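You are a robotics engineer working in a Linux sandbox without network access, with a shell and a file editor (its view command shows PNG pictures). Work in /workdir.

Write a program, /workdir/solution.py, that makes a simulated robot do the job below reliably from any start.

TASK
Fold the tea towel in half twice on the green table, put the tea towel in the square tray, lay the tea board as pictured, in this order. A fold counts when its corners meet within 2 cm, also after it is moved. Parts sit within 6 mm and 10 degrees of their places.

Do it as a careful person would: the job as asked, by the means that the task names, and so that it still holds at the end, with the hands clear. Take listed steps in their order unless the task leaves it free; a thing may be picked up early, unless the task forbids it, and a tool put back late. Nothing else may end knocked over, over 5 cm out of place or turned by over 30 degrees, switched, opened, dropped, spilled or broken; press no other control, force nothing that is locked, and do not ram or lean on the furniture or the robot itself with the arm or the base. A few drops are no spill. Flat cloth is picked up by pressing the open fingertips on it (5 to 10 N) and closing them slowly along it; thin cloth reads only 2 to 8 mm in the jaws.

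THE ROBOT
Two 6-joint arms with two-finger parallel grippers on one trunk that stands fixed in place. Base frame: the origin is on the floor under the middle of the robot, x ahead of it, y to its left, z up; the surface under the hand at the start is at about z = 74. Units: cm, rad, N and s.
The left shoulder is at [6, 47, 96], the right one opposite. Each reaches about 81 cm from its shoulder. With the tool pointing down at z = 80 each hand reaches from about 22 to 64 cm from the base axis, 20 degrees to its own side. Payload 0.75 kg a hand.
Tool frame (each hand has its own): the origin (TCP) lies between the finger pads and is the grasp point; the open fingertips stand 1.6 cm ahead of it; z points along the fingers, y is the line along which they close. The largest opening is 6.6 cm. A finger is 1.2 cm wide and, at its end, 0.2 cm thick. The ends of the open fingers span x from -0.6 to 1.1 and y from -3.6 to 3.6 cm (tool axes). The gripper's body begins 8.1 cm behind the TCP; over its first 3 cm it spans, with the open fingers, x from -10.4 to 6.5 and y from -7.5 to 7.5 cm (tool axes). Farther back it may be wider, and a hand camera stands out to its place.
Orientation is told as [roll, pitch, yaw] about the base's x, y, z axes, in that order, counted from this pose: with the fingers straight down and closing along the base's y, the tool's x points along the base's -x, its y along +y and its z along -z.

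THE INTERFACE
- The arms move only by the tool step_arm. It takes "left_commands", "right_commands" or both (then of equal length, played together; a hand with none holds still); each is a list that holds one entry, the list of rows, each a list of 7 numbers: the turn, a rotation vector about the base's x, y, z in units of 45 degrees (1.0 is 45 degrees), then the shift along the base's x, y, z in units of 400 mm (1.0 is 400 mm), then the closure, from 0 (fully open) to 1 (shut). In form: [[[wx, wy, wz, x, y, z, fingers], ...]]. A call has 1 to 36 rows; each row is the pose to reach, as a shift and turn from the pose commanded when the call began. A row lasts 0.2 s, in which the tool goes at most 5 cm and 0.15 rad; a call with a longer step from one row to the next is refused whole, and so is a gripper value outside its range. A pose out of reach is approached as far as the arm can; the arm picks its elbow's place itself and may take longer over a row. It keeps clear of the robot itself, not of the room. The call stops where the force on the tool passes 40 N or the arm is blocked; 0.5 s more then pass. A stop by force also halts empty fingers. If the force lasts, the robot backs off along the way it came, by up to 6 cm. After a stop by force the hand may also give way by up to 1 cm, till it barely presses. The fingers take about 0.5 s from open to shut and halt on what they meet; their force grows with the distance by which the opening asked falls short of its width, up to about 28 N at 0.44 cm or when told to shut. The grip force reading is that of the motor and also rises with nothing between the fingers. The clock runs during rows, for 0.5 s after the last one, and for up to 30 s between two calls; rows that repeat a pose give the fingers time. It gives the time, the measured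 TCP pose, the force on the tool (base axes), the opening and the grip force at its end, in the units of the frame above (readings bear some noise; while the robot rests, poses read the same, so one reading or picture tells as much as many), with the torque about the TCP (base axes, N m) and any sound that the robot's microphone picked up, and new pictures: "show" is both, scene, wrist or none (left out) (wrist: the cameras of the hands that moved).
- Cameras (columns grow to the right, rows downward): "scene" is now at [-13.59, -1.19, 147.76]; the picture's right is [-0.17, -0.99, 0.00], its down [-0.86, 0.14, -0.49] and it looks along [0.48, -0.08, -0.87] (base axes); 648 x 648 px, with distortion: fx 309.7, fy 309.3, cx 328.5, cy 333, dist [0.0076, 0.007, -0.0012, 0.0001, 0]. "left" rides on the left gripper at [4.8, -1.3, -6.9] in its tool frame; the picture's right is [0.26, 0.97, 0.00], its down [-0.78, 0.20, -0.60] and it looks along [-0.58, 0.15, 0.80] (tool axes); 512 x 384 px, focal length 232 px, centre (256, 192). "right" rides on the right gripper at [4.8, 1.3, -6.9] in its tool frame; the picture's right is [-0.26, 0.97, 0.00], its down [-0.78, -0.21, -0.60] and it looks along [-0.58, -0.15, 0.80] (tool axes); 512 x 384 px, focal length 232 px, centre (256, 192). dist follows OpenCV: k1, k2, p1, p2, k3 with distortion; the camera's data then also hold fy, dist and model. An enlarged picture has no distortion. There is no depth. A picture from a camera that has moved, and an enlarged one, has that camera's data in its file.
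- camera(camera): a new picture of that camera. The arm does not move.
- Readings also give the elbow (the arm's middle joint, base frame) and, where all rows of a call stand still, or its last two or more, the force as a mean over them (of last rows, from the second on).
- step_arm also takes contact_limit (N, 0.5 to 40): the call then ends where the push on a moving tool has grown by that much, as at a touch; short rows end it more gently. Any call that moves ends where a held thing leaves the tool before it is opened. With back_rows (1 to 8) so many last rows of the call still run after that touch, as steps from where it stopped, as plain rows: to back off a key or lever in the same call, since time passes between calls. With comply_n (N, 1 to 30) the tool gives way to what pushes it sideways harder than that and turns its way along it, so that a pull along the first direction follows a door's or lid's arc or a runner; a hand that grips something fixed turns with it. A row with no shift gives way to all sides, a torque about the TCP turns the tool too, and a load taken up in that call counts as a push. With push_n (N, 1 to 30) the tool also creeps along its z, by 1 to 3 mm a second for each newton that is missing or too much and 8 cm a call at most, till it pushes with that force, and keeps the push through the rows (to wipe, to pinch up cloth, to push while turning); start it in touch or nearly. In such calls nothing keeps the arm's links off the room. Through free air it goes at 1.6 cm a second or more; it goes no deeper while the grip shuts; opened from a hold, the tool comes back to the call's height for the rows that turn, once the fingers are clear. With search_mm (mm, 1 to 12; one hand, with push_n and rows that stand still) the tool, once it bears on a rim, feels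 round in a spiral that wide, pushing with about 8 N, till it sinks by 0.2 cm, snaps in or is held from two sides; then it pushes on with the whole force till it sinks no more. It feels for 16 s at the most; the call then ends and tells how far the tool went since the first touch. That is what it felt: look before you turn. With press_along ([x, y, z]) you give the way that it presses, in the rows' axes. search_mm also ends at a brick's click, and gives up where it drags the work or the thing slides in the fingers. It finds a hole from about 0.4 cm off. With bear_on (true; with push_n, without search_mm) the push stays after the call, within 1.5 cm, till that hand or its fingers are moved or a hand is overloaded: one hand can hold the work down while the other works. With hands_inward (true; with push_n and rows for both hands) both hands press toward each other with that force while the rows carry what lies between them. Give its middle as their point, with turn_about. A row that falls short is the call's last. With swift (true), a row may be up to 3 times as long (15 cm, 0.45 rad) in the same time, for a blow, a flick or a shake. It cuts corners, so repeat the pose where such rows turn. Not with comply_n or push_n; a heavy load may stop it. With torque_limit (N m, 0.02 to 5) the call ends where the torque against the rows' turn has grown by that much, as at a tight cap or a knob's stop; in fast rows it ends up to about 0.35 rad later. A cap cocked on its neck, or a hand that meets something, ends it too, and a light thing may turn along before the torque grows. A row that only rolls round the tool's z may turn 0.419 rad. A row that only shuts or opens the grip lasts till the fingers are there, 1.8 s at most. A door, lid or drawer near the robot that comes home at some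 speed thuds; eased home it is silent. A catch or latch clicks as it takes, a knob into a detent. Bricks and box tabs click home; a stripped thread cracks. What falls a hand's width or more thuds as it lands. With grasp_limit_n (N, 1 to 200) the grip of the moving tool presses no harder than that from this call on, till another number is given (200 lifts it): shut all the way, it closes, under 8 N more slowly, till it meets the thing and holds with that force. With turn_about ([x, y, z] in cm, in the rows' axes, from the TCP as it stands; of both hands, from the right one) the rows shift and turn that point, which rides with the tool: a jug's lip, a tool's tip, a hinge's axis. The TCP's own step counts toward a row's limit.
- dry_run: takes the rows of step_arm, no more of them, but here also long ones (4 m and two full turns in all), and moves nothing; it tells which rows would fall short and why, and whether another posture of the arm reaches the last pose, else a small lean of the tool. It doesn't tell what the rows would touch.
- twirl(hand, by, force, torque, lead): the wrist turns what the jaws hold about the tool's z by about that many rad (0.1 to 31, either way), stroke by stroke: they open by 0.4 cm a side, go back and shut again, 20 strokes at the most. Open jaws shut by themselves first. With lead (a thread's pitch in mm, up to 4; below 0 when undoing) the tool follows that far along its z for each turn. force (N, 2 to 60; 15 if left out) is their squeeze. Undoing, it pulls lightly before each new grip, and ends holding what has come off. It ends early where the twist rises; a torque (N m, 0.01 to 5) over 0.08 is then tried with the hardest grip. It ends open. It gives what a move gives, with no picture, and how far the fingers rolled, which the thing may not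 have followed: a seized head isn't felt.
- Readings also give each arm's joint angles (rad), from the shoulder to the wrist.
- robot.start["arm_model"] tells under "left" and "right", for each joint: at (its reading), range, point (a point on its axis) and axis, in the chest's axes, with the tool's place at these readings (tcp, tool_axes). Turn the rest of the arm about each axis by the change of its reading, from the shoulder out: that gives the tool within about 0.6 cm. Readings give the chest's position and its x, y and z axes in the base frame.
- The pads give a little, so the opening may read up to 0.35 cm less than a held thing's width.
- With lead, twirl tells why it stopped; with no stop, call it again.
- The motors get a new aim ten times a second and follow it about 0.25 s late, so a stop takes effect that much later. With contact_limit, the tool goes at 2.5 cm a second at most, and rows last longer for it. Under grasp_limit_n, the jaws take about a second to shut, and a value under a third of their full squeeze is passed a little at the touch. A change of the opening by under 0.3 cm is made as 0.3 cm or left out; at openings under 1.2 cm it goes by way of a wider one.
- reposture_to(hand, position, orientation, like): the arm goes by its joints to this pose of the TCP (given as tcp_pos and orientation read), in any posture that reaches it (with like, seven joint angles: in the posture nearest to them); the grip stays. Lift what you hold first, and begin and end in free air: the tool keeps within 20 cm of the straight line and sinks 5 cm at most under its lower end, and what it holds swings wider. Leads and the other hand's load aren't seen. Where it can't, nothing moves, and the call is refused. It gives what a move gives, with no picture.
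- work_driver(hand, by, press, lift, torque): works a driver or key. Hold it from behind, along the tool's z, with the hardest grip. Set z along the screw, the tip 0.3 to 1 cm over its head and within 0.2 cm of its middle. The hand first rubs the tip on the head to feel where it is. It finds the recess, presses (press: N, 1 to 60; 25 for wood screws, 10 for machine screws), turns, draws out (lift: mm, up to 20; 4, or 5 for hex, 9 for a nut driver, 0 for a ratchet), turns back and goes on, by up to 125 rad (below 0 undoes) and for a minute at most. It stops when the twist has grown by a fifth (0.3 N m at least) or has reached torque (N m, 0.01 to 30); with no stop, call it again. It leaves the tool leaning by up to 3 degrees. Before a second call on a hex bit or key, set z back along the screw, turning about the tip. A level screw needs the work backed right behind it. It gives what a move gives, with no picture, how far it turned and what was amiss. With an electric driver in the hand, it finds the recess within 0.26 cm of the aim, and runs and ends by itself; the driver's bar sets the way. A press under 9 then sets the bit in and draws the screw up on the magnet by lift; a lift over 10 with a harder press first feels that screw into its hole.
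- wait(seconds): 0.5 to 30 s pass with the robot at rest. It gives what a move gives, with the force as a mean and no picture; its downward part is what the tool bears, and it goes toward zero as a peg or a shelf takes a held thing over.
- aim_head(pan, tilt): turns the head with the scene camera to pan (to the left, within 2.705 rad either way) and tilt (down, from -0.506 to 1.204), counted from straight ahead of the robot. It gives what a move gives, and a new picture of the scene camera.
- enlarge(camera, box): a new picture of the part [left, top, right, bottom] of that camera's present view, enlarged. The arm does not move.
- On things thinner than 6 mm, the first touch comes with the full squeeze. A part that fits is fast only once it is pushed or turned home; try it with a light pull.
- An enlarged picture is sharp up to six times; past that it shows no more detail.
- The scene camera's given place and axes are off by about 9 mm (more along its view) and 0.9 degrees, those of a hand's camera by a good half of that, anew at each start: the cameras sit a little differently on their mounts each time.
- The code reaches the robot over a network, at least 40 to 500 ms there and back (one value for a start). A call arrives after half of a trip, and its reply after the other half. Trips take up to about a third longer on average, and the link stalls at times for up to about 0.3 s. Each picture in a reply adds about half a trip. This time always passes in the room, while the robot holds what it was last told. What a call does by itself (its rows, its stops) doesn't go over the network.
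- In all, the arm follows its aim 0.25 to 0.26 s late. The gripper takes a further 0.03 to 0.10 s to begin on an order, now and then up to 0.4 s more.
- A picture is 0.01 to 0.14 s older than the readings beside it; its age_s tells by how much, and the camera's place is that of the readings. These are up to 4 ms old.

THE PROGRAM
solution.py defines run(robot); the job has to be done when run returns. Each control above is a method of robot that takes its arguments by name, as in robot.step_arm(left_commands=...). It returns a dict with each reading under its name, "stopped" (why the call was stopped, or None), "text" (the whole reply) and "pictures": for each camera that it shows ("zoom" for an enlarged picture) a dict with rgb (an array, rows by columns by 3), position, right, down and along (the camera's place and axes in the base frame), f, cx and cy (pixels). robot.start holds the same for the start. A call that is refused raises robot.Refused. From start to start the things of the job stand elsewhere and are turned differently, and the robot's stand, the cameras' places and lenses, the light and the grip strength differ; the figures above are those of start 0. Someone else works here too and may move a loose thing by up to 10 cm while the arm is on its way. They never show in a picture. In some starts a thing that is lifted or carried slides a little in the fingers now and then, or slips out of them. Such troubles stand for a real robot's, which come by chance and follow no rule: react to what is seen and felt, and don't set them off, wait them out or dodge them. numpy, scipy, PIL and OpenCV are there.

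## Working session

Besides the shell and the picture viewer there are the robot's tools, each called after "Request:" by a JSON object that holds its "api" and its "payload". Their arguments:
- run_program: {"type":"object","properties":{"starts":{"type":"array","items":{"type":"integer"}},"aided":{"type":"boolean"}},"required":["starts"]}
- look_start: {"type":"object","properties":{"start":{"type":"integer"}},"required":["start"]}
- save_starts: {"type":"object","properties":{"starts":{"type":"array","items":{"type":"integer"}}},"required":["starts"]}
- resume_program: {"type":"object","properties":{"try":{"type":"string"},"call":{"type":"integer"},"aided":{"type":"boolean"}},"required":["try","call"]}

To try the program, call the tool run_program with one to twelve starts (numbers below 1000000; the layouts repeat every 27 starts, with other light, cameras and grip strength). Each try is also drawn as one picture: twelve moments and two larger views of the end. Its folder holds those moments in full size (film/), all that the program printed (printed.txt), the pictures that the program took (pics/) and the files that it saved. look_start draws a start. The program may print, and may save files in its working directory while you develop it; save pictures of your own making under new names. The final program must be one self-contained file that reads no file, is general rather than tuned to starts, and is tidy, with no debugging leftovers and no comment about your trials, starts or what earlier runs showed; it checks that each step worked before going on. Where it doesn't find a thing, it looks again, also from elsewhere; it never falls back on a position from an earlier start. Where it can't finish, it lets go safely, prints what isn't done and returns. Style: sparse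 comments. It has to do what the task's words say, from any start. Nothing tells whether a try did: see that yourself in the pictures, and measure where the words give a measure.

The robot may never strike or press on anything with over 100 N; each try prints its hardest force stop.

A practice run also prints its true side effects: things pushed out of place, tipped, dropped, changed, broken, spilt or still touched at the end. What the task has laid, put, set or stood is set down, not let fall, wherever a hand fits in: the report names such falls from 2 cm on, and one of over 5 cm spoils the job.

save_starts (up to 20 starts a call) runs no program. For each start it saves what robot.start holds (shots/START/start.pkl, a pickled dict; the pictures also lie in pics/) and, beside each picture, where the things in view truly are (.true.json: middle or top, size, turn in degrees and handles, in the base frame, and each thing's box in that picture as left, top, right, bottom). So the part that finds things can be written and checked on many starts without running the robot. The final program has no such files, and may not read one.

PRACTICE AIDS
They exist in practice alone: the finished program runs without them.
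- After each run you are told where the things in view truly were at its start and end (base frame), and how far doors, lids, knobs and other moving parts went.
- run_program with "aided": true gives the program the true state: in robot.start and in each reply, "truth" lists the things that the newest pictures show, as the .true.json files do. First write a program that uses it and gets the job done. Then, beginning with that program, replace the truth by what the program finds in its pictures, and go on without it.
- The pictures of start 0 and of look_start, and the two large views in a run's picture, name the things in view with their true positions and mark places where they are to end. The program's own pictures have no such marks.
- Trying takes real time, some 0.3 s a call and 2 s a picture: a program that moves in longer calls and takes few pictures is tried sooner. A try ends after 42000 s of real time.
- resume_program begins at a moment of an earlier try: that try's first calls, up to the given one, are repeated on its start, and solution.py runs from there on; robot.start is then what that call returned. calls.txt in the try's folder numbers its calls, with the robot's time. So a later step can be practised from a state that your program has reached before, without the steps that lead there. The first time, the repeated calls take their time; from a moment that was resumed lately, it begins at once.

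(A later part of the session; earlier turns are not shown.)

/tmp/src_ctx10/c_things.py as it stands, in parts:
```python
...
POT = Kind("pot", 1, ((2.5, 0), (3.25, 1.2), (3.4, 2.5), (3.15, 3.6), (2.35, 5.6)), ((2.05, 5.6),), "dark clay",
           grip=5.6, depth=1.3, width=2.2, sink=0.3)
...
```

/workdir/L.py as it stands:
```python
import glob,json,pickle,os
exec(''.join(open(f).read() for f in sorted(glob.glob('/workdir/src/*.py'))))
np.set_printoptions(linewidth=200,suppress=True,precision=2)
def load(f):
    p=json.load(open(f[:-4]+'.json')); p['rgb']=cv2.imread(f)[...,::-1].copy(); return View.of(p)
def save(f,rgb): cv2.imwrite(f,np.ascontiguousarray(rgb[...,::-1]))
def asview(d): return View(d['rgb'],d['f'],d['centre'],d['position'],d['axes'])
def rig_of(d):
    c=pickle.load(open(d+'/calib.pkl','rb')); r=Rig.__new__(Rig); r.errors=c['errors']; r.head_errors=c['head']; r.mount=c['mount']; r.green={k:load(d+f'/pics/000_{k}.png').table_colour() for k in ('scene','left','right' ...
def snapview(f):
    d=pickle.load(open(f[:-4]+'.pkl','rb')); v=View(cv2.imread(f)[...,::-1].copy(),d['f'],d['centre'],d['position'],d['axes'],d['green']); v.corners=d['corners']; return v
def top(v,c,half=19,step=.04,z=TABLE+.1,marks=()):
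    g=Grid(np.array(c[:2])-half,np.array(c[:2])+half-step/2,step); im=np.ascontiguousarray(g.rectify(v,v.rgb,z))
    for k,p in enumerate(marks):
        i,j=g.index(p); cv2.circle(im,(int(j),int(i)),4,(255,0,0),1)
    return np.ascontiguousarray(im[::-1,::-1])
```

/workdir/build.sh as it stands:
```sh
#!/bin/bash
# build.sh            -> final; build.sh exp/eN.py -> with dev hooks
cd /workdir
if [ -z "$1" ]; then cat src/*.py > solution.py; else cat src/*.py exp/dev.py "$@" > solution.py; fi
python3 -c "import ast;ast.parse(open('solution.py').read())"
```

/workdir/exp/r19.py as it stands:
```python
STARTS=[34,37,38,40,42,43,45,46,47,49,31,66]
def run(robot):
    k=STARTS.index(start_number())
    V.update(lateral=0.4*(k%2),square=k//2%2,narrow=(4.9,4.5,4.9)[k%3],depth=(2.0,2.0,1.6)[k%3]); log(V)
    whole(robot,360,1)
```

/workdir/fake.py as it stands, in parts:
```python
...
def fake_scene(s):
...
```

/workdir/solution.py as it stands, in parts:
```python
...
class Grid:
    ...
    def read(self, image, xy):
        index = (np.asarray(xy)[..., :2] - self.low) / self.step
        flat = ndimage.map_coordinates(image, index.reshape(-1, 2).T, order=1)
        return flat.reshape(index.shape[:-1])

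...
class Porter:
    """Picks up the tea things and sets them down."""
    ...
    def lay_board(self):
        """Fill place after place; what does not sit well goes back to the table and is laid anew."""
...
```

```bash
cd /workdir && cat src/d_scene.py src/g_cloth.py
```

```text
# ---------------------------------------------------------------- what stands where

TRAY_SIZE = np.array([21.5, 21.5])
TRAY_FLOOR, TRAY_RIM, BOARD_RIM = TABLE + 0.5, TABLE + 3.0, TABLE + 2.2
SQUARE = np.array([[1.0, 1.0], [-1.0, 1.0], [-1.0, -1.0], [1.0, -1.0]]) / 2
FOLDING_SIZE = np.array([36.0, 33.0])
MAP = Grid(*WORK_AREA, 0.4)
OWN_BODY = 82.3 * (MAP.xy[..., 0] < 18.3)


def within(place, size, xy):
    return np.all(np.abs((xy[..., :2] - place[:2]) @ rz(place[2])[:2, :2]) <= size / 2, -1)


def enclosing_box(points):
    """Place (x, y, yaw) and size of the least rectangle round some points, with its shorter side first."""
    centre, size, degrees = cv2.minAreaRect(np.float32(points))
    return np.append(centre, np.radians(degrees + 90 * (size[0] > size[1]))), np.sort(size)


def wooden_box(view, size):
    grid = Grid(*WORK_AREA, 0.15)
    wood = grown(shrunk(grid.rectify(view, view.tones["wood"], TABLE + 1.3) > 0.5, 1), 1)
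    broad = grown(shrunk(ndimage.binary_fill_holes(grown(wood, 3)), 17), 22)
    for part in (wood & broad, wood):
        labels, _ = ndimage.label(grown(part, 3))
        for label in np.flatnonzero(np.bincount(labels[part]) * grid.step ** 2 > 100):
            place, sides = enclosing_box(grid.outline(part & (labels == label)))
            if np.all((sides > size - 1.5) & (sides < size + 3.5)):
                return place
    return None


def towel_patch(view, grid, others, ground, z):
    """The cells that the towel covers: its checks, and the white between them."""
    cloth, blue, navy, lit = (ground & (grid.rectify(view, view.tones[tone] * ~others, z) > 0.5)
                              for tone in ("cloth", "blue", "navy", "lit"))
    checked = np.min([grid.ring_mean(mask, 0, 4.5) for mask in (navy, blue & ~navy & lit, cloth & ~blue)], 0)
    if checked.max() < 0.07:
        return np.zeros(grid.shape, bool)
    speck = 0.25 / grid.step
    near = grid.distance_to(grown(shrunk(blue, speck), speck)) < 2.2
    labels, _ = ndimage.label(near & shrunk(grown(cloth, speck), speck))
    totals = np.bincount(labels[checked > checked.max() / 2])
    return ndimage.binary_fill_holes(labels == 1 + np.argmax(totals[1:]))


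class Scene:
    """The board, the tray, the tea things, the towel and whatever else is in the way, as last seen."""

    def __init__(self, rig, board, view):
        self.rig, self.board, self.tray = rig, board, None
        self.board_box = wooden_box(view, BOARD_SIZE)
        self.loose, self.laid = [], []
        self.study(view)

    def survey(self):
        self.rig.park()
        self.study(self.rig.calibrated("scene", self.rig.raw_panorama()))

    def study(self, view):
        self.view = view
        self.follow_board(wooden_box(view, BOARD_SIZE))
        tray = wooden_box(view, TRAY_SIZE)
        self.tray = self.tray if tray is None else tray
        if self.tray is None:
            raise Trouble("the tray is not in sight")
        self.loose = []
        known = self.spot(view, *WORK_AREA)
        self.ground = self.table_top(view)
        self.towel = towel_patch(view, MAP, known, self.ground, TABLE + 0.3)
        for place, size, top in ((self.board, BOARD_SIZE, BOARD_RIM), (self.tray, TRAY_SIZE, TRAY_RIM)):
            box = on_board(place, SQUARE * (size + 0.6))
            known |= fill_hull(np.zeros(known.shape, np.uint8), view.project(np.r_[at(box, TABLE), at(box, top)])) > 0
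        self.map_clutter(view, known)

    def follow_board(self, box):
        if box is None or self.board_box is None:
            return
        turned = wrap(2 * (box[2] - self.board_box[2])) / 2
        if norm(box[:2] - self.board_box[:2]) > 0.4 or abs(turned) > 0.03:
            motion = np.append(box[:2], turned)
            for thing in self.laid:
                thing.foot = on_board(motion, thing.foot - at(self.board_box, 0.0))
                thing.yaw += turned
            self.board = np.append(on_board(motion, self.board[:2] - self.board_box[:2]), self.board[2] + turned)
            self.board_box = box

    def missing(self, kind):
        return kind.count - sum(thing.kind is kind for thing in self.loose + self.laid)

    def pixels_of_things(self, view):
        pixels = np.zeros(view.rgb.shape[:2], bool)
        for thing in self.laid + self.loose:
            pixels |= silhouette(view, thing) > 0
        return pixels

    def spot(self, view, low, high):
        """Add the things that a view shows and that are not known yet; gives the pixels of all known ones."""
        known = self.pixels_of_things(view)
        found = [thing for kind in KINDS if self.missing(kind) for thing in find(view, kind, low, high, TABLE)]
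        for thing in found:
            thing.proof -= 0.15 * (thing.kind is LID)
        for thing in sorted(found, key=lambda thing: -thing.proof):
            pixels = silhouette(view, thing) > 0
            if thing.proof > 0.6 and self.missing(thing.kind) and known[pixels].mean() < 0.5:
                rim = thing.kind.rims[0][1]
                raised = at(view.on_plane(view.project(thing.foot + rim * UP), DECK + rim), DECK)
                if within(self.board, BOARD_SIZE, raised):
                    thing.foot = raised
                self.loose.append(thing)
                known |= pixels
        return grown(known, 3)

    def table_top(self, view):
        green = shrunk(MAP.rectify(view, view.tones["green"] * view.tones["lit"], TABLE) > 0.5, 2)
        labels, _ = ndimage.label(green)
        green &= np.bincount(labels[green], minlength=labels.max() + 1)[labels] > 300
        top = np.argwhere(grown(green, 2) | within(self.board, BOARD_SIZE, MAP.xy))[:, ::-1]
        return fill_hull(np.zeros(MAP.shape, np.uint8), top) > 0

    def front_edge(self, y):
        column = MAP.index([0, y])[1]
        return MAP.xy[np.argmax(self.ground[:, column]), column, 0]

    def map_clutter(self, view, known):
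        """The heights of unknown things, as far as their silhouettes allow."""
        strange = np.float32(grown(shrunk((view.tones["green"] == 0) & ~known, 2), 2))
        column = shrunk(self.ground, 3) & (MAP.rectify(view, view.tones["seen"], TABLE) > 0.5)
        rise = np.zeros(MAP.shape)
        for height in np.arange(0.3, 16):
            column &= MAP.rectify(view, 1 - strange, TABLE + height) < 0.5
            rise += column
        self.clutter = TABLE + np.where(grown(self.towel, 2), 0, np.where(rise > 15, 30, np.minimum(rise, 8)))

    def floor(self, xy):
        if within(self.board, BOARD_SIZE, xy):
            return DECK
        return TRAY_FLOOR if within(self.tray, TRAY_SIZE, xy) else TABLE

    def heights(self, without=(), towel=4.0):
        heights = TABLE + self.towel * np.minimum(0.5 + MAP.distance_to(~self.towel), towel)
        heights = np.max([heights, self.clutter, OWN_BODY], 0)
        for place, size, rim, floor in ((self.board, BOARD_SIZE, BOARD_RIM, DECK),
                                        (self.tray, TRAY_SIZE, TRAY_RIM, TRAY_FLOOR)):
            level = np.where(within(place, size - 1.8, MAP.xy), floor, rim)
            heights = np.maximum(heights, level * within(place, size, MAP.xy))
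        for thing in self.loose + self.laid:
            if thing not in without:
                heights = np.maximum(heights, np.maximum(body_heights(thing), limb_heights(thing)))
        return heights

    def folding_place(self):
        """The middle of the patch of table that suits both hands best and needs the least clearing."""
        window = tuple(int(side / MAP.step) | 1 for side in FOLDING_SIZE[::-1])
        blocked = (self.heights(self.loose, towel=0) > TABLE) | ~self.ground
        cost = 300 * (1 - cv2.blur(np.float32(~blocked), window, borderType=cv2.BORDER_CONSTANT))
        cost += 0.2 * np.abs(MAP.xy[..., 0] - 44) + 0.1 * np.abs(MAP.xy[..., 1])
        for thing in self.loose:
            cost += 0.5 * within(at(thing.foot, 0.0), FOLDING_SIZE + 2 * thing.kind.span, MAP.xy)
        return MAP.peak(-cv2.GaussianBlur(cost, (0, 0), 1.5))


def body_heights(thing):
    radii, heights = np.array(thing.kind.outline[::-1]).T
    widest = np.argmax(radii) + 1
    distance = norm(MAP.xy - thing.foot[:2])
    return (thing.foot[2] + np.interp(distance, radii[:widest], heights[:widest])) * (distance < radii.max())


def limb_heights(thing):
    limbs = thing.kind is POT and within(np.append(thing.foot[:2], thing.yaw), np.array([13.0, 1.2]), MAP.xy)
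    return (thing.foot[2] + 5.3) * limbs * np.ones(MAP.shape)


# ---------------------------------------------------------------- seeing the towel

TOWEL = 28.5
CHECK = 3.45
PACE = 0.25


def printed(u, v):
    """How dark the checks are at places on the towel, counted from its white corner."""
    first, second = (np.clip(0.5 + (0.775 - np.abs((w + 0.45) % CHECK - CHECK / 2)) / 0.2, 0, 1) for w in (u, v))
    return first + second + 1.2 * first * second


def standardised(samples):
    return unit(samples - samples.mean(-1, keepdims=True))


def patch(along, across, step=0.2):
    return Grid((along[0], across[0]), (along[1] + 0.01, across[1] + 0.01), step).xy.reshape(-1, 2)


def left_of(direction):
    return np.stack([-direction[..., 1], direction[..., 0]], -1)


def crossing(first, second):
    """Where two lines meet, each given as a point and a normal."""
    return np.linalg.solve([first[1], second[1]], [first[0] @ first[1], second[0] @ second[1]])


class Cloth:
    """The towel seen from above: its outline, counter-clockwise, and where that is hem and corner."""

    def __init__(self, view, centre, floor, others, ground):
        self.grid = grid = Grid(centre[:2] - 30, centre[:2] + 30, 0.1)
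        red, light, blue = np.moveaxis(grid.rectify(view, view.levels, floor + 0.1), -1, 0)
        self.ink = blue - red - light
        self.mask = towel_patch(view, grid, others, ground[MAP.index(grid.xy)], floor + 0.1)
        if not self.mask.any():
            raise Trouble("the towel is not in sight")
        contours = cv2.findContours(np.uint8(self.mask.T), cv2.RETR_EXTERNAL, cv2.CHAIN_APPROX_NONE)[0]
        points = grid.low + grid.step * max(contours, key=len)[::-1, 0]
        points = ndimage.gaussian_filter1d(points, 1.5, axis=0, mode="wrap")
        way = np.cumsum(norm(points - np.roll(points, 1, 0)))
        self.outline = np.stack([np.interp(np.arange(way[0], way[-1], PACE), way, v) for v in points.T], 1)
        self.tangents = unit(ndimage.gaussian_filter1d(self.outline, 1 / PACE, axis=0, order=1, mode="wrap"))
        self.middle, self.area = grid.xy[self.mask].mean(0), self.mask.sum() * grid.step ** 2

    def likeness(self, origins, directions, points, patterns):
        """How well patches laid at origins along directions match each pattern, at best over small turns and shifts."""
        best = -1.0
        for angle in (-0.14, -0.07, 0.0, 0.07, 0.14):
            along = heading(angle_of(directions) + angle)[:, None]
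            for shift in (-0.15, 0.0, 0.15):
                xy = origins[:, None] + points[:, :1] * along + (points[:, 1:] + shift) * left_of(along)
                seen = sample(self.ink, (xy - self.grid.low)[..., ::-1] / self.grid.step)
                best = np.maximum(best, standardised(seen) @ standardised(patterns).T)
        return best

    @cached_property
    def hems(self):
        """For each point of the outline, its likeness to the towel's white hem and to its blue one."""
        points = patch((-1.9, 1.9), (0.15, 2.95))
        u, v = points.T
        patterns = [printed(u + phase, depth) for depth in (v, TOWEL - v) for phase in np.arange(16) * CHECK / 16]
        return self.likeness(self.outline, self.tangents, points, np.array(patterns)).reshape(-1, 2, 16).max(-1)

    @cached_property
    def tips(self):
        """The outline's sharp points as (index, turn of the outline there, likeness to a corner of the towel)."""
        arm = int(2.2 / PACE)
        onward, back = (unit(np.roll(self.outline, -k, 0) - self.outline) for k in (arm, -arm))
        bend = wrap(angle_of(onward) - angle_of(-back))
        index = np.flatnonzero((bend > 0.7) & (bend == ndimage.maximum_filter1d(bend, 2 * arm + 1, mode="wrap")))
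        points = patch((0.15, 3.0), (0.15, 3.0))
        u, v = points.T
        patterns = np.array([printed(a, b) for a in (u, TOWEL - u) for b in (v, TOWEL - v)])
        along = heading(angle_of(onward + back)[index] - np.pi / 4)
        match = np.max([self.likeness(self.outline[index] + shift * along, along, points, patterns)
                        for shift in (-0.3, -0.15, 0.0)], (0, 2))
        return list(zip(index, bend[index], match))

    def pairs(self, crosswise=0.0):
        """Pairs of outline points to lift the towel by, the best first: (worth, first, second, known to be taut).

        Points on a hem are better than points on a fold, and best if they lie on the same hem.
        Pairs that lie one ahead of the other are worth so much more as crosswise says.
        """
        count, likeness, kind = len(self.outline), self.hems.max(1), self.hems.argmax(1)
        corners, tips = (np.array([index for index, _, match in self.tips if match > least], int) for least in (0.9, 0.72))
        cramped = 4 - np.min(cdist(self.outline, self.outline[tips]), 1, initial=4)
        first, second = np.mgrid[:count:2, :count:2].reshape(2, -1)
        chord, steps = self.outline[second] - self.outline[first], (second - first) % count
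        length, hem = norm(chord), np.clip((likeness - 0.72) / 0.18, 0, 1)
        askew = sum(np.abs(wrap(angle_of(self.tangents[index]) - angle_of(chord))) for index in (first, second))
        hemmed = np.cumsum(np.tile(likeness > 0.85, 2)) * PACE
        hemmed = hemmed[first + steps] - hemmed[first]
        same = ((kind[first] == kind[second]) & (steps * PACE < 27)
                & np.all((corners - first[:, None]) % count > steps[:, None], 1))
        straight = np.clip(1.2 - askew, 0, 1)
        alone = 5 * hem - 1.2 * cramped
        worth = (0.5 * np.minimum(length, 41 - length) + alone[first] + alone[second]
                 + same * hem[first] * hem[second] * (3 + straight * (5 + 0.3 * np.minimum(hemmed, 20))))
        for start, end in zip(corners, np.roll(corners, -1)):
            whole = (end - start) % count
            if norm(self.outline[end] - self.outline[start]) > max(TOWEL - 3.5, whole * PACE - 3.5):
                worth += 6 * ((first - start) % count + steps < whole)
        worth += crosswise * unit(chord)[:, 0] ** 2
        worth[(length < 8) | (length > 26) | (2 * steps > count)] = -np.inf
        taut = same & (straight == 1) & (hemmed > length - 2)
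        while worth.max(initial=-np.inf) > -np.inf:
            best = np.argmax(worth)
            yield worth[best], first[best], second[best], taut[best]
            worth[np.abs(first - first[best]) + np.abs(second - second[best]) < 2.5 / PACE] = -np.inf

    def side(self, outward, low=-0.35, high=0.35):
        """A line along part of the side that faces a direction, as a point and its outward normal."""
        ahead, aside = self.outline @ outward, self.outline @ left_of(outward)
        share = (aside - aside.min()) / np.ptp(aside) - 0.5
        facing = (share > low) & (share < high) & (self.tangents @ left_of(outward) > 0.7)
        points = self.outline[facing & (ahead > np.max(ahead[facing], initial=-np.inf) - 3)]
        if len(points) < 6:
            raise Trouble("the towel has no straight side")
        dx, dy, x, y = cv2.fitLine(np.float32(points), cv2.DIST_L1, 0, 0.01, 0.01)[:, 0].astype(float)
        normal = np.array([dy, -dx])
        return np.array([x, y]), normal * np.sign(normal @ outward)

    @cached_property
    def corners(self):
        """Where the four sides meet: near left, near right, far right, far left."""
        yaw = wrap(4 * enclosing_box(self.outline)[0][2]) / 4
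        sides = [self.side(heading(yaw + quarter * np.pi / 2)) for quarter in (1, 2, 3, 0)]
        return np.array([crossing(sides[k], sides[(k + 1) % 4]) for k in range(4)])

    def end(self, sense):
        """The left and the right corner of the near (-1) or the far (1) end, from the sides right next to them."""
        ahead = heading(wrap(4 * enclosing_box(self.outline)[0][2]) / 4)
        hem = self.side(sense * ahead, -0.42, 0.42)
        return [crossing(hem, self.side(side * left_of(ahead), *sorted(-side * sense * np.array([0.12, 0.45])))) for side in (1, -1)]

    @cached_property
    def ends(self):
        """For each of the corners, the tip of the outline near it that is most like a corner of the towel."""
        index, _, match = map(np.array, zip(*self.tips))
        return self.outline[index[np.argmax(match - 0.08 * cdist(self.corners, self.outline[index]), 1)]]

    @property
    def is_open(self):
        """Whether it lies spread out but for some pleats."""
        return self.area > 0.76 * TOWEL ** 2 and norm(self.ends - np.roll(self.ends, 1, 0)).min() > TOWEL - 9

    @cached_property
    def ears(self):
        """The corners that are turned over."""
        if not self.is_open:
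            return []
        index, _, match = map(np.array, zip(*self.tips))
        lack = cdist(self.corners, self.outline)
        return [k for k in range(4) if 0.85 < lack[k].min() < 6.5 and not np.any((match > 0.88) & (lack[k, index] < 3.5))]

    def flaws(self, width, length):
        """How far the sides differ from a rectangle's, how far the outline strays, and the worst lack at a corner."""
        corners = self.corners
        sides = np.roll(corners, -1, 0) - corners
        inside = np.min([(self.outline - corner) @ left_of(unit(side)) for corner, side in zip(corners, sides)], 0)
        lack = [norm(self.outline - corner).min() for corner in corners]
        return norm(sides) - [width, length, width, length], np.abs(inside).max(), max(lack)

    def beyond(self, point, outward):
        """How far the side that runs near a point lies beyond it."""
        ahead, aside = ((self.outline - point) @ np.c_[outward, left_of(outward)]).T
        near = ahead[(np.abs(aside) < 2.5) & (np.abs(ahead) < 4)]
        return np.median(near) if len(near) else 0.0

    def evenness(self):
        """The worst local likeness of the top face to one even pattern of checks."""
        inside = shrunk(self.mask, 12)
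        ink = (self.ink - self.ink[inside].mean()) * inside
        yaw = enclosing_box(self.outline)[0][2]
        pattern = 0.0
        for axis in (yaw, yaw + np.pi / 2):
            waves = np.exp(2j * np.pi / CHECK * self.grid.xy[inside] @ heading(axis + np.arange(-0.2, 0.21, 0.02)).T)
            parts = ink[inside] @ waves
            pattern += np.real(waves * np.conj(parts))[:, np.argmax(np.abs(parts))]
        model = np.zeros(ink.shape)
        model[inside] = pattern
        both, first, second = (self.grid.ring_mean(image, 0, 2.6)[inside] for image in (ink * model, ink ** 2, model ** 2))
        return np.min(both / np.sqrt(first * second))

    def whiteness(self, outward):
        """Near 1 if the side that faces a direction is the white hem, near -1 if the opposite one is."""
        facing = self.tangents @ left_of(outward)
        white, blue = np.maximum(self.hems - 0.75, 0).T
        return np.tanh(np.sum((white - blue) * np.sign(facing) * (np.abs(facing) > 0.9)) / 3)

    def halfway(self, near, far, inward):
        """The middle of a side: there a white stripe ends, as counted from the white hem."""
        along, shifts = unit(far - near), np.arange(-1.7, 1.71, 0.05)
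        points = (near + far) / 2 + shifts[:, None] * along
        xy = points[:, None] + np.arange(0.6, 4, 0.1)[:, None] * inward
        rise = np.mean(self.grid.read(self.ink, xy + 0.15 * along) - self.grid.read(self.ink, xy - 0.15 * along), 1)
        middle = points[np.argmax((np.abs(rise) + self.whiteness(-along) * rise) * np.exp(-shifts ** 2 / 3))]
        rim = self.outline[np.argmin(norm(self.outline - middle))]
        return middle + ((rim - middle) @ inward) * inward

    def middle_line(self):
        """The middles of the left and the right side, and the direction from the one to the other."""
        near_left, near_right, far_right, far_left = self.corners
        across = unit(near_right + far_right - near_left - far_left)
        return [self.halfway(near_left, far_left, across), self.halfway(near_right, far_right, -across)], across
```

```bash
cd /workdir && cat > names.py <<'E'
import ast,builtins,sys,symtable
src=open(sys.argv[1] if len(sys.argv)>1 else 'solution.py').read()
top=symtable.symtable(src,'s','exec'); G={s.get_name() for s in top.get_symbols() if s.is_assigned() or s.is_imported() or s.is_namespace()}|set(dir(builtins))
used=set()
def walk(t):
    for s in t.get_symbols():
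        if s.is_global() and s.is_referenced():
            used.add(s.get_name())
            if s.get_name() not in G: print('undefined',s.get_name(),'in',t.get_name())
    for c in t.get_children(): walk(c)
walk(top)
T=ast.parse(src)
attrs={n.attr for n in ast.walk(T) if isinstance(n,ast.Attribute)}; names={n.id for n in ast.walk(T) if isinstance(n,ast.Name) and isinstance(n.ctx,ast.Load)}
defs={n.name for n in ast.walk(T) if isinstance(n,(ast.FunctionDef,ast.ClassDef))}
print('unused defs',sorted(d for d in defs if d not in attrs|names and not d.startswith('__')))
print('unused globals',sorted(g for g in G-set(dir(builtins)) if g not in names|attrs))
stored={n.attr for n in ast.walk(T) if isinstance(n,ast.Attribute) and isinstance(n.ctx,ast.Store)}|{n.target.id for n in ast.walk(T) if isinstance(n,ast.AnnAssign)}
own={n.attr for n in ast.walk(T) if isinstance(n,ast.Attribute) and (isinstance(n.value,ast.Name) and n.value.id in('self','rig','scene','cloth','thing','kind','view','plan','grip') or isinstance(n.value,ast.Attribute) and n.value.attr in('rig','scene','porter','kind','room'))}
print('unknown attrs',sorted(own-defs-stored))
E
cat src/*.py > /tmp/final.py; python3 names.py /tmp/final.py
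cat > d13.py <<'E'
from fake import *
for s in (3,12):
    S=fake_scene(s); S.towel[:]=False; P=Porter(None,S); P.review=lambda:None; P.search=lambda:None
    def carry(t,p,pl): print(t.kind.name,p.foot,pl.hand); t.foot=p.foot; t.yaw=p.yaw if t.kind is POT else 0.; t.proof=.9; return True
    P.carry=carry; P.lay_board()
E
python3 d13.py | tail -30; sed -n 1,200p src/c_things.py
```

```text
unused defs []
unused globals []
unknown attrs []
cup stand [ 40.8 -33.5  75.6] right
cup stand [ 33.8 -28.7  75.6] right
cup stand [30.   1.2 74. ] left
cup stand [ 33.8 -38.3  75.6] right
cup [35.6 -2.  74. ] left
cup [ 40.8 -33.5  76.4] right
cup [30.   1.2 74. ] left
cup [ 33.8 -28.7  76.4] right
cup [30.   1.2 74. ] left
cup [ 33.8 -38.3  76.4] right
pot [ 36.  -14.4  74. ] right
pot [ 52.6 -33.5  75.6] right
infuser [ 52.6 -33.5  77.8] right
lid [ 52.6  -33.5   80.65] right
cup stand [30.  -3.6 74. ] left
cup stand [ 42.1  -37.94  75.6 ] right
cup stand [30.  -3.6 74. ] left
cup stand [ 35.36 -32.78  75.6 ] right
cup stand [30.  -3.6 74. ] left
cup stand [ 34.86 -42.37  75.6 ] right
cup [ 42.1  -37.94  76.4 ] right
cup [ 35.36 -32.78  76.4 ] right
cup [33.2 -0.4 74. ] left
cup [ 34.86 -42.37  76.4 ] right
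pot [ 53.89 -38.56  75.6 ] right
infuser [ 53.89 -38.56  77.8 ] right
lid [ 53.89 -38.56  80.65] right


# ---------------------------------------------------------------- finding the tea things

@dataclass(frozen=True)
class Kind:
    name: str
    count: int
    outline: tuple  # as (radius, height)
    rims: tuple     # circular edges, as (radius, height)
    face: str       # the tone inside the first rim
    grip: float     # height at which the fingers hold it
    depth: float    # how far the fingertips go past that
    width: float    # between the fingers there
    sink: float     # how deep it sits in its place

    @property
    def radius(self):
        return max(radius for radius, _ in self.outline)

    @property
    def height(self):
        return self.outline[-1][1]

    @property
    def span(self):
        return 6.6 if self is POT else self.radius

    def jaws(self, clearance=1.2):
        """The opening that leaves the fingers clear of it; the pot is held from inside its mouth."""
        return 0.6 if self is POT else min(JAW, self.width + 2 * clearance)


STAND = Kind("cup stand", 3, ((2.85, 0), (2.85, 1.15)), ((2.85, 1.15), (1.83, 1.15)), "clay",
             grip=0.85, depth=0.4, width=5.7, sink=0.3)
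CUP = Kind("cup", 3, ((1.55, 0), (2.45, 1.5), (2.7, 4.0)), ((2.7, 4.0), (2.42, 4.0)), "white",
           grip=3.6, depth=1.4, width=5.4, sink=0.4)
POT = Kind("pot", 1, ((2.5, 0), (3.25, 1.2), (3.4, 2.5), (3.15, 3.6), (2.35, 5.6)), ((2.05, 5.6),), "dark clay",
           grip=5.6, depth=1.3, width=2.2, sink=0.3)
INFUSER = Kind("infuser", 1, ((1.75, 0), (2.4, 3.55)), ((2.4, 3.55), (1.54, 3.55)), "steel",
               grip=3.45, depth=0.8, width=4.8, sink=3.35)
LID = Kind("lid", 1, ((1.4, 0), (2.5, 0.5), (2.5, 0.7), (0.7, 3.0)), ((2.5, 0.7),), "clay",
           grip=2.4, depth=0.65, width=1.4, sink=0.5)
KINDS = (POT, CUP, INFUSER, STAND, LID)
# The centre lines of the pot's handle and spout, as (distance from the axis toward the handle, height, radius).
POT_LIMBS = (np.array([[3.0, 4.35, 0.4], [4.1, 4.55, 0.4], [5.1, 4.75, 0.4], [5.9, 4.3, 0.4], [6.15, 3.3, 0.4],
                       [5.9, 2.4, 0.4], [5.1, 1.95, 0.4], [3.4, 1.65, 0.4]]),
             np.array([[-3.4, 2.7, 0.8], [-4.6, 3.2, 0.65], [-5.2, 4.2, 0.45], [-5.55, 5.0, 0.35]]))
CIRCLE = heading(np.linspace(0, 2 * np.pi, 72, endpoint=False))


@dataclass(eq=False)
class Thing:
    kind: Kind
    foot: np.ndarray
    yaw: float = 0.0
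    proof: float = 0.0


def fill_hull(mask, pixels, value=1):
    hull = cv2.convexHull(np.round(np.reshape(pixels, (-1, 2))).astype(np.int32))
    cv2.fillConvexPoly(mask, hull, value)
    return mask


def silhouette(view, thing):
    mask = np.zeros(view.rgb.shape[:2], np.uint8)
    fill_hull(mask, view.project(thing.foot + np.vstack([at(r * CIRCLE, z) for r, z in thing.kind.outline])))
    for limb in POT_LIMBS if thing.kind is POT else ():
        points = thing.foot + at(limb[:, :1] * heading(thing.yaw), limb[:, 1])
        discs = view.project(points)[:, None] + (limb[:, 2] * view.pixels_per_cm(points))[:, None, None] * CIRCLE
        for k in range(len(limb) - 1):
            fill_hull(mask, discs[k:k + 2])
    return mask


def fit_rims(view, kind, guess, reach):
    """The foot near a guess at which a kind's rims show best, and the share of them that shows."""
    step, n = 0.04, int(reach / 0.04)
    half = n + int(kind.rims[0][0] / step) + 3
    grid = Grid(guess[:2] - half * step, guess[:2] + (half + 0.5) * step, step)
    pixel = 1 / step / view.pixels_per_cm(guess)
    blur = max(0.7, 0.6 * pixel)
    plane = cv2.GaussianBlur(grid.rectify(view, view.levels, guess[2] + kind.rims[0][1]), (0, 0), blur)
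    dx, dy = (slope * np.float32(np.hypot(blur, 1.2 * pixel)) for slope in np.gradient(plane, axis=(0, 1)))
    xx, xy, yy = (dx * dx).sum(-1), (dx * dy).sum(-1), (dy * dy).sum(-1)
    votes = []
    for radius, _ in kind.rims:
        for c, s in CIRCLE.tolist():
            i, j = round(half - n + radius * c / step), round(half - n + radius * s / step)
            window = np.s_[i:i + 2 * n + 1, j:j + 2 * n + 1]
            across = np.abs(c * c * xx[window] + 2 * c * s * xy[window] + s * s * yy[window])
            edge = np.maximum(np.sqrt(across) - 2 * np.sqrt(np.abs(xx[window] + yy[window] - across)), 0)
            votes.append(edge / (edge + 0.08))
    score = cv2.GaussianBlur(np.mean(votes, 0), (0, 0), 1.0)
    i, j = np.unravel_index(np.argmax(score), score.shape)
    return guess + [(i - n) * step, (j - n) * step, 0], np.mean(np.array(votes)[:, i, j] > 0.25)


def pot_yaw(view, foot):
    pixel, pad = view.project(foot + 3 * UP), 9 * view.pixels_per_cm(foot)
    (left, top), (right, bottom) = np.maximum(pixel - pad, 0).astype(int), (pixel + pad).astype(int)
    part = View(view.rgb[top:bottom, left:right], view.f, view.centre - [left, top], view.position, view.axes)
    red, light, blue = np.moveaxis(view.levels[top:bottom, left:right], -1, 0)
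    worth = np.clip((red + blue - 2 * light - 0.22) / 0.15, -1, 1) * (red - light > 0.2) - (red - light < 0.1)

    def best(yaws):
        return max(yaws, key=lambda yaw: (worth * silhouette(part, Thing(POT, foot, yaw))).sum())

    return best(best(np.radians(np.arange(0, 360, 5))) + np.radians(np.arange(-4, 5)))


def find(view, kind, low, high, floor):
    """Things of a kind that stand at a height within a box, the best shown first."""
    grid = Grid(np.subtract(low, 4), np.add(high, 4), 0.2)
    edge, height = kind.rims[0]
    face = grid.rectify(view, view.tones[kind.face], floor + height)
    match = grid.ring_mean(face, 0, edge - 0.25) - 0.65 * grid.ring_mean(face, edge + 0.3, edge + 1.0)
    match = cv2.GaussianBlur(match, (0, 0), 1.5) * np.all((grid.xy >= low) & (grid.xy <= high), -1)
    found = []
    for _ in range(15):
        if match.max() < 0.4:
            break
        guess = at(grid.peak(match), floor)
        match[norm(grid.xy - guess[:2]) < 3.0] = 0
        foot, proof = fit_rims(view, kind, guess, 0.8)
        if proof > 0.4:
            found.append(Thing(kind, foot, pot_yaw(view, foot) if kind is POT else 0.0, proof))
    return sorted(found, key=lambda thing: -thing.proof)
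```

```bash
cd /workdir && sed -n 1,470p src/a_core.py
```

```text
"""Fold the tea towel twice, put it in the tray, then lay the tea board. Units: cm, rad, N."""
from dataclasses import dataclass, replace
from functools import cache, cached_property
from itertools import islice, permutations, product

import cv2
import numpy as np
from scipy import ndimage
from scipy.optimize import least_squares
from scipy.sparse import coo_matrix
from scipy.sparse.csgraph import dijkstra
from scipy.spatial.distance import cdist
from scipy.spatial.transform import Rotation

TABLE = 74.0
HANDS = ("left", "right")
SHOULDER = {"left": np.array([6.0, 47.0, 96.0]), "right": np.array([6.0, -47.0, 96.0])}
UPPER_ARM, FOREARM, HAND_LENGTH = 30.585, 30.0, 20.0
TIP = 1.6
JAW = 6.6
UP = np.array([0.0, 0.0, 1.0])
FINGERS_DOWN = np.diag([-1.0, 1.0, -1.0])
FLANGE = np.array([[0.0, 0.0, 1.0], [0.0, 1.0, 0.0], [-1.0, 0.0, 0.0]])
WORK_AREA = (16.0, -70.0), (90.0, 56.0)
PARK = {"left": np.array([30.0, 45.0, 104.0]), "right": np.array([26.0, -52.0, 104.0])}


class Trouble(Exception):
    """A step did not work out."""


# ---------------------------------------------------------------- geometry

def norm(v):
    return np.linalg.norm(v, axis=-1)


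def unit(v):
    return v / np.maximum(norm(v), 1e-9)[..., None]


def wrap(angle):
    return (angle + np.pi) % (2 * np.pi) - np.pi


def heading(angle):
    return np.stack([np.cos(angle), np.sin(angle)], -1)


def angle_of(v):
    return np.arctan2(v[..., 1], v[..., 0])


def at(xy, z):
    xy = np.asarray(xy, float)[..., :2]
    return np.concatenate([xy, np.broadcast_to(z, xy.shape[:-1])[..., None]], -1)


def turn(vector):
    return cv2.Rodrigues(np.array(vector, float))[0]


def turn_vector(matrix):
    return Rotation.from_matrix(matrix).as_rotvec()


def rx(a):
    return turn([a, 0, 0])


def ry(a):
    return turn([0, a, 0])


def rz(a):
    return turn([0, 0, a])


def tool(yaw, lean=0.0, toward=0.0):
    """Tool axes: turned by yaw about the vertical, then the fingers leant toward a heading."""
    return turn([lean * np.sin(toward), -lean * np.cos(toward), 0]) @ rz(yaw) @ FINGERS_DOWN


def bearing(hand, point):
    return angle_of(np.asarray(point)[:2] - SHOULDER[hand][:2])


def lean_and_yaw(hand, position, axes):
    """Split tool axes into a lean vector and a yaw on the branch that the wrist can roll to."""
    side = np.cross(-UP, axes[:, 2])
    lean = unit(side) * np.arctan2(norm(side), -axes[2, 2])
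    yaw = angle_of((turn(-lean) @ axes @ FINGERS_DOWN)[:, 0])
    q = inverse(hand, position, axes)
    middle = q[0] - 0.3 * q[5]
    return np.append(lean[:2], middle + wrap(yaw - middle))


def forward(hand, q):
    waist = rz(q[0])
    forearm = waist @ ry(q[1] + q[2] - np.pi / 2)
    wrist = SHOULDER[hand] + UPPER_ARM * (waist @ ry(q[1]))[:, 2] + FOREARM * forearm[:, 0]
    axes = forearm @ rx(q[3]) @ ry(q[4]) @ rx(q[5]) @ FLANGE
    return wrist + HAND_LENGTH * axes[:, 2], axes


def inverse(hand, position, axes):
    wrist = position - HAND_LENGTH * axes[:, 2] - SHOULDER[hand]
    waist = angle_of(wrist)
    cosine = (wrist @ wrist - UPPER_ARM ** 2 - FOREARM ** 2) / (2 * UPPER_ARM * FOREARM)
    elbow = np.arccos(np.clip(cosine, -1, 1))
    shoulder = (np.arctan2(norm(wrist[:2]), wrist[2])
                - np.arctan2(FOREARM * np.sin(elbow), UPPER_ARM + FOREARM * np.cos(elbow)))
    m = (rz(waist) @ ry(shoulder + elbow - np.pi / 2)).T @ axes @ FLANGE.T
    return np.array([waist, shoulder, elbow, np.arctan2(m[1, 0], -m[2, 0]),
                     np.arccos(np.clip(m[0, 0], -1, 1)), np.arctan2(m[0, 1], m[0, 2])])


# An arm's errors: six encoder offsets, turn and shift of its camera, shift and tilt of its base, the shoulder's sag.
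ARM_SPREAD = np.r_[0.012, 0.008, 0.008, 0.04, 0.03, 0.05, [0.007] * 3, [0.4] * 3, 0.45, 0.25, 0.12, 0.003, 0.003, 0.001]
ARM_USUAL = np.r_[np.zeros(17), 0.0015]


def joint_errors(q, errors):
    moment = np.sin(q[1]) + 0.7 * np.sin(q[1] + q[2]) + 0.2 * np.sin(q[1] + q[2] + q[4])
    return errors[:6] + [0, errors[17] * moment, 0, 0, 0, 0]


def true_pose(hand, position, axes, errors):
    q = inverse(hand, position, axes)
    position, axes = forward(hand, q + joint_errors(q, errors))
    tilt = turn([errors[15], errors[16], 0])
    return SHOULDER[hand] + errors[12:15] + tilt @ (position - SHOULDER[hand]), tilt @ axes


def nominal_pose(hand, position, axes, errors):
    tilt = turn([errors[15], errors[16], 0]).T
    q = inverse(hand, SHOULDER[hand] + tilt @ (position - SHOULDER[hand] - errors[12:15]), tilt @ axes)
    return forward(hand, q - joint_errors(q, errors))


def friction(q):
    """How far each joint trails its aim while it slides."""
    return np.array([0.0027, 0.0128 + 0.0116 * abs(np.sin(q[1])), 0.008, 0.0015, 0.004, 0.0026])


def sag(q):
    return np.array([0.0, 0.03 * np.sin(q[1]), 0.0, 0.0, 0.0, 0.0])


def within_limits(aims):
    """Split the steps of all hands where one is too long for a row."""
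    split = {hand: rows[:1] for hand, rows in aims.items()}
    for k in range(len(next(iter(aims.values()))) - 1):
        steps = {hand: (rows[k + 1][0] - rows[k][0], turn_vector(rows[k + 1][1] @ rows[k][1].T))
                 for hand, rows in aims.items()}
        count = 1 + int(max(max(norm(shift) / 4.9, norm(spin) / 0.147) for shift, spin in steps.values()))
        for hand, (shift, spin) in steps.items():
            position, axes, _ = aims[hand][k]
            split[hand] += [(position + part * shift, turn(part * spin) @ axes, aims[hand][k + 1][2])
                            for part in np.arange(1, count + 1) / count]
    return split


def strain(hand, position, axes, twist=1.0):
    """How near a pose is to the arm's limits: 0 is easy, above 1 is out of reach."""
    q = inverse(hand, position, axes)
    stretch = norm(position - HAND_LENGTH * axes[:, 2] - SHOULDER[hand])
    return max(0.0, (stretch - 55) / 4.3, (21 - stretch) / 4, (q[1] - 1.25) / 0.14, (abs(q[3]) - twist) / 0.6,
               (q[4] - 1.8) / 0.27, (0.45 - q[4]) / 0.25, (abs(q[5]) - 2.0 - 0.2 * twist) / 0.6)


def lean_to_reach(hand, point, stretch=58.0):
    """The least outward lean that brings the TCP to a point."""
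    toward = bearing(hand, point)
    for lean in np.arange(0, 1.3, 0.02):
        if norm(point - HAND_LENGTH * tool(0, lean, toward)[:, 2] - SHOULDER[hand]) < stretch:
            break
    return lean


def reaching(hand, point, yaw):
    return tool(yaw, lean_to_reach(hand, point), bearing(hand, point))


# ---------------------------------------------------------------- pictures

class View:
    """A picture with its pinhole camera; axes holds right, down and along as columns."""

    def __init__(self, rgb, f, centre, position, axes, green=None):
        self.rgb, self.f, self.centre = rgb, f, np.asarray(centre, float)
        self.position, self.axes, self.green = position, axes, green

    @classmethod
    def of(cls, picture):
        u, _, v = np.linalg.svd(np.stack([picture[k] for k in ("right", "down", "along")], 1))
        return cls(picture["rgb"], picture["f"], [picture["cx"] - 0.5, picture["cy"] - 0.5],
                   np.array(picture["position"], float), u @ v)

    def placed(self, position, axes, green=None):
        return View(self.rgb, self.f, self.centre, position, axes, green)

    def table_colour(self):
        colours = Grid(*WORK_AREA, 0.5).rectify(self, self.rgb, TABLE).reshape(-1, 3).astype(np.float32)
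        red, green, blue = colours.T
        return np.median(colours[(2 * green > 1.06 * (red + blue)) & (green > 0.95 * red) & (green > 40)], 0) + 2

    @cached_property
    def levels(self):
        """Log colours, with the green table at zero."""
        return np.log((cv2.GaussianBlur(self.rgb.astype(np.float32), (0, 0), 1.0) + 2) / self.green)

    @cached_property
    def tones(self):
        light = self.levels[..., 1]
        red, blue = self.levels[..., 0] - light, self.levels[..., 2] - light
        grey = (red > 0.06) & (red < 0.3) & (blue > -0.08) & (blue < 0.3)
        clay = (red > 0.4) & (red + blue > 0.33)
        cloth = (red + blue > 0.12) & (red < 0.26) & (blue > 0.0)
        masks = {"green": np.hypot(red, blue) < 0.085, "clay": clay, "dark clay": clay & (light < -1.45),
                 "wood": (blue < -0.25) & (np.abs(red + blue) < 0.2), "white": grey & (light > -0.45),
                 "steel": grey | ((light < -1.2) & (red < 0.4) & (blue > -0.1)), "cloth": cloth,
                 "blue": cloth & (blue > 0.125), "navy": cloth & (blue > 0.33), "lit": light > -0.4,
                 "seen": self.rgb.max(-1) > 0}
        return {name: mask.astype(np.float32) for name, mask in masks.items()}

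    def project(self, points):
        local = (points - self.position) @ self.axes
        return self.centre + self.f * local[..., :2] / np.maximum(local[..., 2:], 0.1)

    def ray(self, pixels):
        return at((np.asarray(pixels) - self.centre) / self.f, 1.0) @ self.axes.T

    def on_plane(self, pixels, z):
        rays = self.ray(pixels)
        return self.position + rays * ((z - self.position[2]) / np.minimum(rays[..., 2:], -1e-3))

    def pixels_per_cm(self, points):
        return self.f / np.maximum((points - self.position) @ self.axes[:, 2], 0.1)

    def inside(self, pixels, margin=1):
        return np.all((pixels >= margin) & (pixels < np.array(self.rgb.shape[1::-1]) - 1 - margin), -1)


def sample(image, pixels):
    pixels = np.asarray(pixels, np.float32)
    return cv2.remap(image, pixels[..., 0], pixels[..., 1], cv2.INTER_LINEAR)


def disc(radius):
    size = 2 * int(round(radius)) + 1
    return cv2.getStructuringElement(cv2.MORPH_ELLIPSE, (size, size))


def grown(mask, radius):
    return cv2.dilate(np.uint8(mask), disc(radius)) > 0


def shrunk(mask, radius):
    return cv2.erode(np.uint8(mask), disc(radius)) > 0


class Grid:
    """A patch of a level plane as an array: rows along x, columns along y."""

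    def __init__(self, low, high, step):
        self.low, self.step = np.asarray(low, float), step
        axes = [np.arange(a, b, step) for a, b in zip(low, high)]
        self.xy = np.stack(np.meshgrid(*axes, indexing="ij"), -1)
        self.shape = self.xy.shape[:2]

    def rectify(self, view, image, z):
        return sample(image, view.project(at(self.xy, z)))

    def read(self, image, xy):
        index = (np.asarray(xy)[..., :2] - self.low) / self.step
        flat = ndimage.map_coordinates(image, index.reshape(-1, 2).T, order=1)
        return flat.reshape(index.shape[:-1])

    def index(self, xy):
        index = np.round((np.asarray(xy)[..., :2] - self.low) / self.step).astype(int)
        return tuple(np.moveaxis(np.clip(index, 0, np.array(self.shape) - 1), -1, 0))

    def distance_to(self, mask):
        return cv2.distanceTransform(np.uint8(~mask), cv2.DIST_L2, cv2.DIST_MASK_PRECISE).clip(0, 1e3) * self.step

    def outline(self, mask):
        return self.low + self.step * cv2.convexHull(np.argwhere(mask).astype(np.int32))[:, 0]

    def peak(self, image):
        return self.xy[np.unravel_index(np.argmax(image), self.shape)]

    def ring_mean(self, image, inner, outer):
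        n = int(outer / self.step) + 1
        radius = np.hypot(*np.mgrid[-n:n + 1, -n:n + 1]) * self.step
        kernel = ((radius >= inner) & (radius <= outer)).astype(np.float32)
        return cv2.filter2D(image.astype(np.float32), -1, kernel / kernel.sum(), borderType=cv2.BORDER_CONSTANT)


# ---------------------------------------------------------------- the robot

class Rig:
    """The robot in true coordinates: readings and commands pass through the calibration."""

    def __init__(self, robot):
        self.robot, self.reading = robot, robot.start
        self.errors = {hand: ARM_USUAL for hand in HANDS}
        self.head_errors = np.zeros(6)
        self.closure = {hand: 0.0 for hand in HANDS}
        self.aim = {hand: self.joints(hand) - sag(self.joints(hand)) for hand in HANDS}
        self.lens = {name: View.of(picture) for name, picture in robot.start["pictures"].items()}
        self.green = {name: view.table_colour() for name, view in self.lens.items()}
        self.mount = {}
        for hand in HANDS:
            position, axes = self.read_pose(hand)
            self.mount[hand] = (axes.T @ (self.lens[hand].position - position), axes.T @ self.lens[hand].axes)

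    def read_pose(self, hand):
        axes = Rotation.from_euler("xyz", self.reading[hand + "_orientation"]).as_matrix() @ FINGERS_DOWN
        return np.array(self.reading[hand + "_tcp_pos"]), axes

    def pose(self, hand):
        return true_pose(hand, *self.read_pose(hand), self.errors[hand])

    def position(self, hand):
        return self.pose(hand)[0]

    def axes(self, hand):
        return self.pose(hand)[1]

    def opening(self, hand):
        return self.reading[hand + "_opening"]

    def true_camera(self, camera, view, errors=None):
        """Where a camera really is, given the place that came with its picture."""
        if camera == "scene":
            errors = self.head_errors if errors is None else errors
            return view.position + errors[3:], turn(errors[:3]) @ view.axes
        errors = self.errors[camera] if errors is None else errors
        offset, turned = self.mount[camera]
        axes = view.axes @ turned.T
        position, axes = true_pose(camera, view.position - axes @ offset, axes, errors)
        return position + axes @ (offset + errors[9:12]), axes @ turned @ turn(errors[6:9])

    def calibrated(self, camera, view):
        return view.placed(*self.true_camera(camera, view), self.green[camera])

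    def camera_now(self, camera):
        lens = self.lens[camera]
        if camera != "scene":
            position, axes = self.read_pose(camera)
            lens = lens.placed(position + axes @ self.mount[camera][0], axes @ self.mount[camera][1])
        return self.calibrated(camera, lens)

    def aim_head(self, pan, tilt):
        self.reading = self.robot.aim_head(pan=pan, tilt=tilt)
        self.lens["scene"] = View.of(self.reading["pictures"]["scene"])

    def raw_look(self, camera, points, margin=0.0):
        """A picture enlarged on some points, with a margin in cm round them."""
        lens = self.camera_now(camera)
        size = np.array(lens.rgb.shape[1::-1])
        points = np.reshape(points, (-1, 3))
        pixels, pad = lens.project(points), margin * lens.pixels_per_cm(points)[:, None]
        low, high = (pixels - pad).min(0), (pixels + pad).max(0)
        box = size * np.clip(np.max((high - low) / size), 1 / 6, 1)
        if box[0] > 0.9 * size[0] and camera != "scene":
            return View.of(self.robot.camera(camera=camera)["pictures"][camera])
        corner = np.clip((low + high - box) / 2, 0, size - box)
        reply = self.robot.enlarge(camera=camera, box=[int(v) for v in (*corner, *(corner + box))])
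        return View.of(reply["pictures"]["zoom"])

    def look(self, camera, points, margin=0.0):
        return self.calibrated(camera, self.raw_look(camera, points, margin))

    def raw_panorama(self):
        """The whole work area as one sharp picture of the scene camera."""
        tiles = [self.raw_look("scene", at([[21, y + 19], [21, y - 19], [96, y]], TABLE), 2) for y in (-44, -6, 32)]
        f = max(tile.f for tile in tiles)
        lows = [-tile.centre * f / tile.f for tile in tiles]
        highs = [low + np.array(tile.rgb.shape[1::-1]) * f / tile.f for low, tile in zip(lows, tiles)]
        origin = np.min(lows, 0)
        size = tuple((np.max(highs, 0) - origin).astype(int).tolist())
        canvas = np.zeros((size[1], size[0], 3), np.uint8)
        for tile, low in zip(tiles, lows):
            affine = np.c_[np.eye(2) * f / tile.f, low - origin]
            covered = cv2.warpAffine(np.full(tile.rgb.shape[:2], 255, np.uint8), affine, size) == 255
            canvas[covered] = cv2.warpAffine(tile.rgb, affine, size)[covered]
        return View(canvas, f, -origin, tiles[0].position, tiles[0].axes)

    def joints(self, hand):
        return inverse(hand, *self.read_pose(hand))

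    def play(self, tracks, **options):
        """Run rows of true (position, axes, closure) for one or both hands; tells why it stopped."""
        before = {hand: self.joints(hand) for hand in tracks}
        aims, ends = {}, {}
        for hand, rows in tracks.items():
            q = before[hand]
            slack = np.clip(q - sag(q) - self.aim[hand], -friction(q), friction(q))
            aims[hand] = [(*forward(hand, q - slack - sag(q)), self.closure[hand])]
            for position, axes, closure in rows:
                last, q = q, inverse(hand, *nominal_pose(hand, position, axes, self.errors[hand]))
                slack = np.clip(slack - 8 * wrap(q - last), -friction(q), friction(q))
                aims[hand].append((*forward(hand, q - slack - sag(q)), closure))
            ends[hand] = q, slack
        stopped = self.send(within_limits(aims), options)
        for hand in tracks:
            q, (end, slack) = self.joints(hand), ends[hand]
            slid = (np.abs(q - before[hand]) > 0.004) & (np.abs(slack) >= friction(end)) | ("push_n" in options)
            self.aim[hand] = q - sag(q) - np.clip(slack + ~slid * (q - end), -friction(q), friction(q))
        return stopped

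    def send(self, aims, options):
        for first in range(0, len(next(iter(aims.values()))) - 1, 36):
            commands = {}
            for hand, rows in aims.items():
                (position, axes, _), *rows = rows[first:first + 37]
                commands[hand + "_commands"] = [[
                    [*(turn_vector(a @ axes.T) / (np.pi / 4)).tolist(), *((p - position) / 40).tolist(),
                     float(np.clip(closure, 0, 1))] for p, a, closure in rows]]
                self.closure[hand] = rows[-1][2]
            self.reading = self.robot.step_arm(**commands, **options)
            if self.reading["stopped"]:
                return self.reading["stopped"]
        return None

    def move(self, goals, speed=4.2, spin=0.125, rows=1, **options):
        """Go through waypoints (position, axes, opening) in straight lines; None keeps a value."""
        state = {}
        for hand in goals:
            position, axes = self.pose(hand)
            state[hand] = np.r_[position, lean_and_yaw(hand, position, axes), self.closure[hand]]
        tracks = {hand: [] for hand in goals}
        for waypoints in zip(*goals.values()):
            ends = {}
            for hand, (position, axes, opening) in zip(goals, waypoints):
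                end = ends[hand] = state[hand].copy()
                if position is not None:
                    end[:3] = position
                if axes is not None:
                    end[3:6] = lean_and_yaw(hand, end[:3], axes)
                if opening is not None:
                    end[6] = 1 - opening / JAW
            count = int(np.ceil(max(rows, *(max(norm((ends[h] - state[h])[:3]) / speed,
                                                norm((ends[h] - state[h])[3:6]) / spin) for h in goals))))
            for hand in goals:
                for s in np.linspace(state[hand], ends[hand], count + 1)[1:]:
                    tracks[hand].append((s[:3], turn([s[3], s[4], 0]) @ tool(s[5]), s[6]))
            state = ends
        return self.play(tracks, **options)

    def go(self, hand, position=None, axes=None, opening=None, **options):
        return self.move({hand: [(position, axes, opening)]}, **options)

    def park(self, hands=HANDS):
        goals = {}
        for hand in hands:
            position = self.position(hand)
            raised = at(position, max(position[2], 92))
            goals[hand] = [(raised, None, None), (PARK[hand], tool(bearing(hand, PARK[hand])), JAW)]
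        self.move(goals)
```

```bash
cd /workdir && ./build.sh exp/t3.py exp/e18.py exp/r19.py
```

```text
(no output)
```

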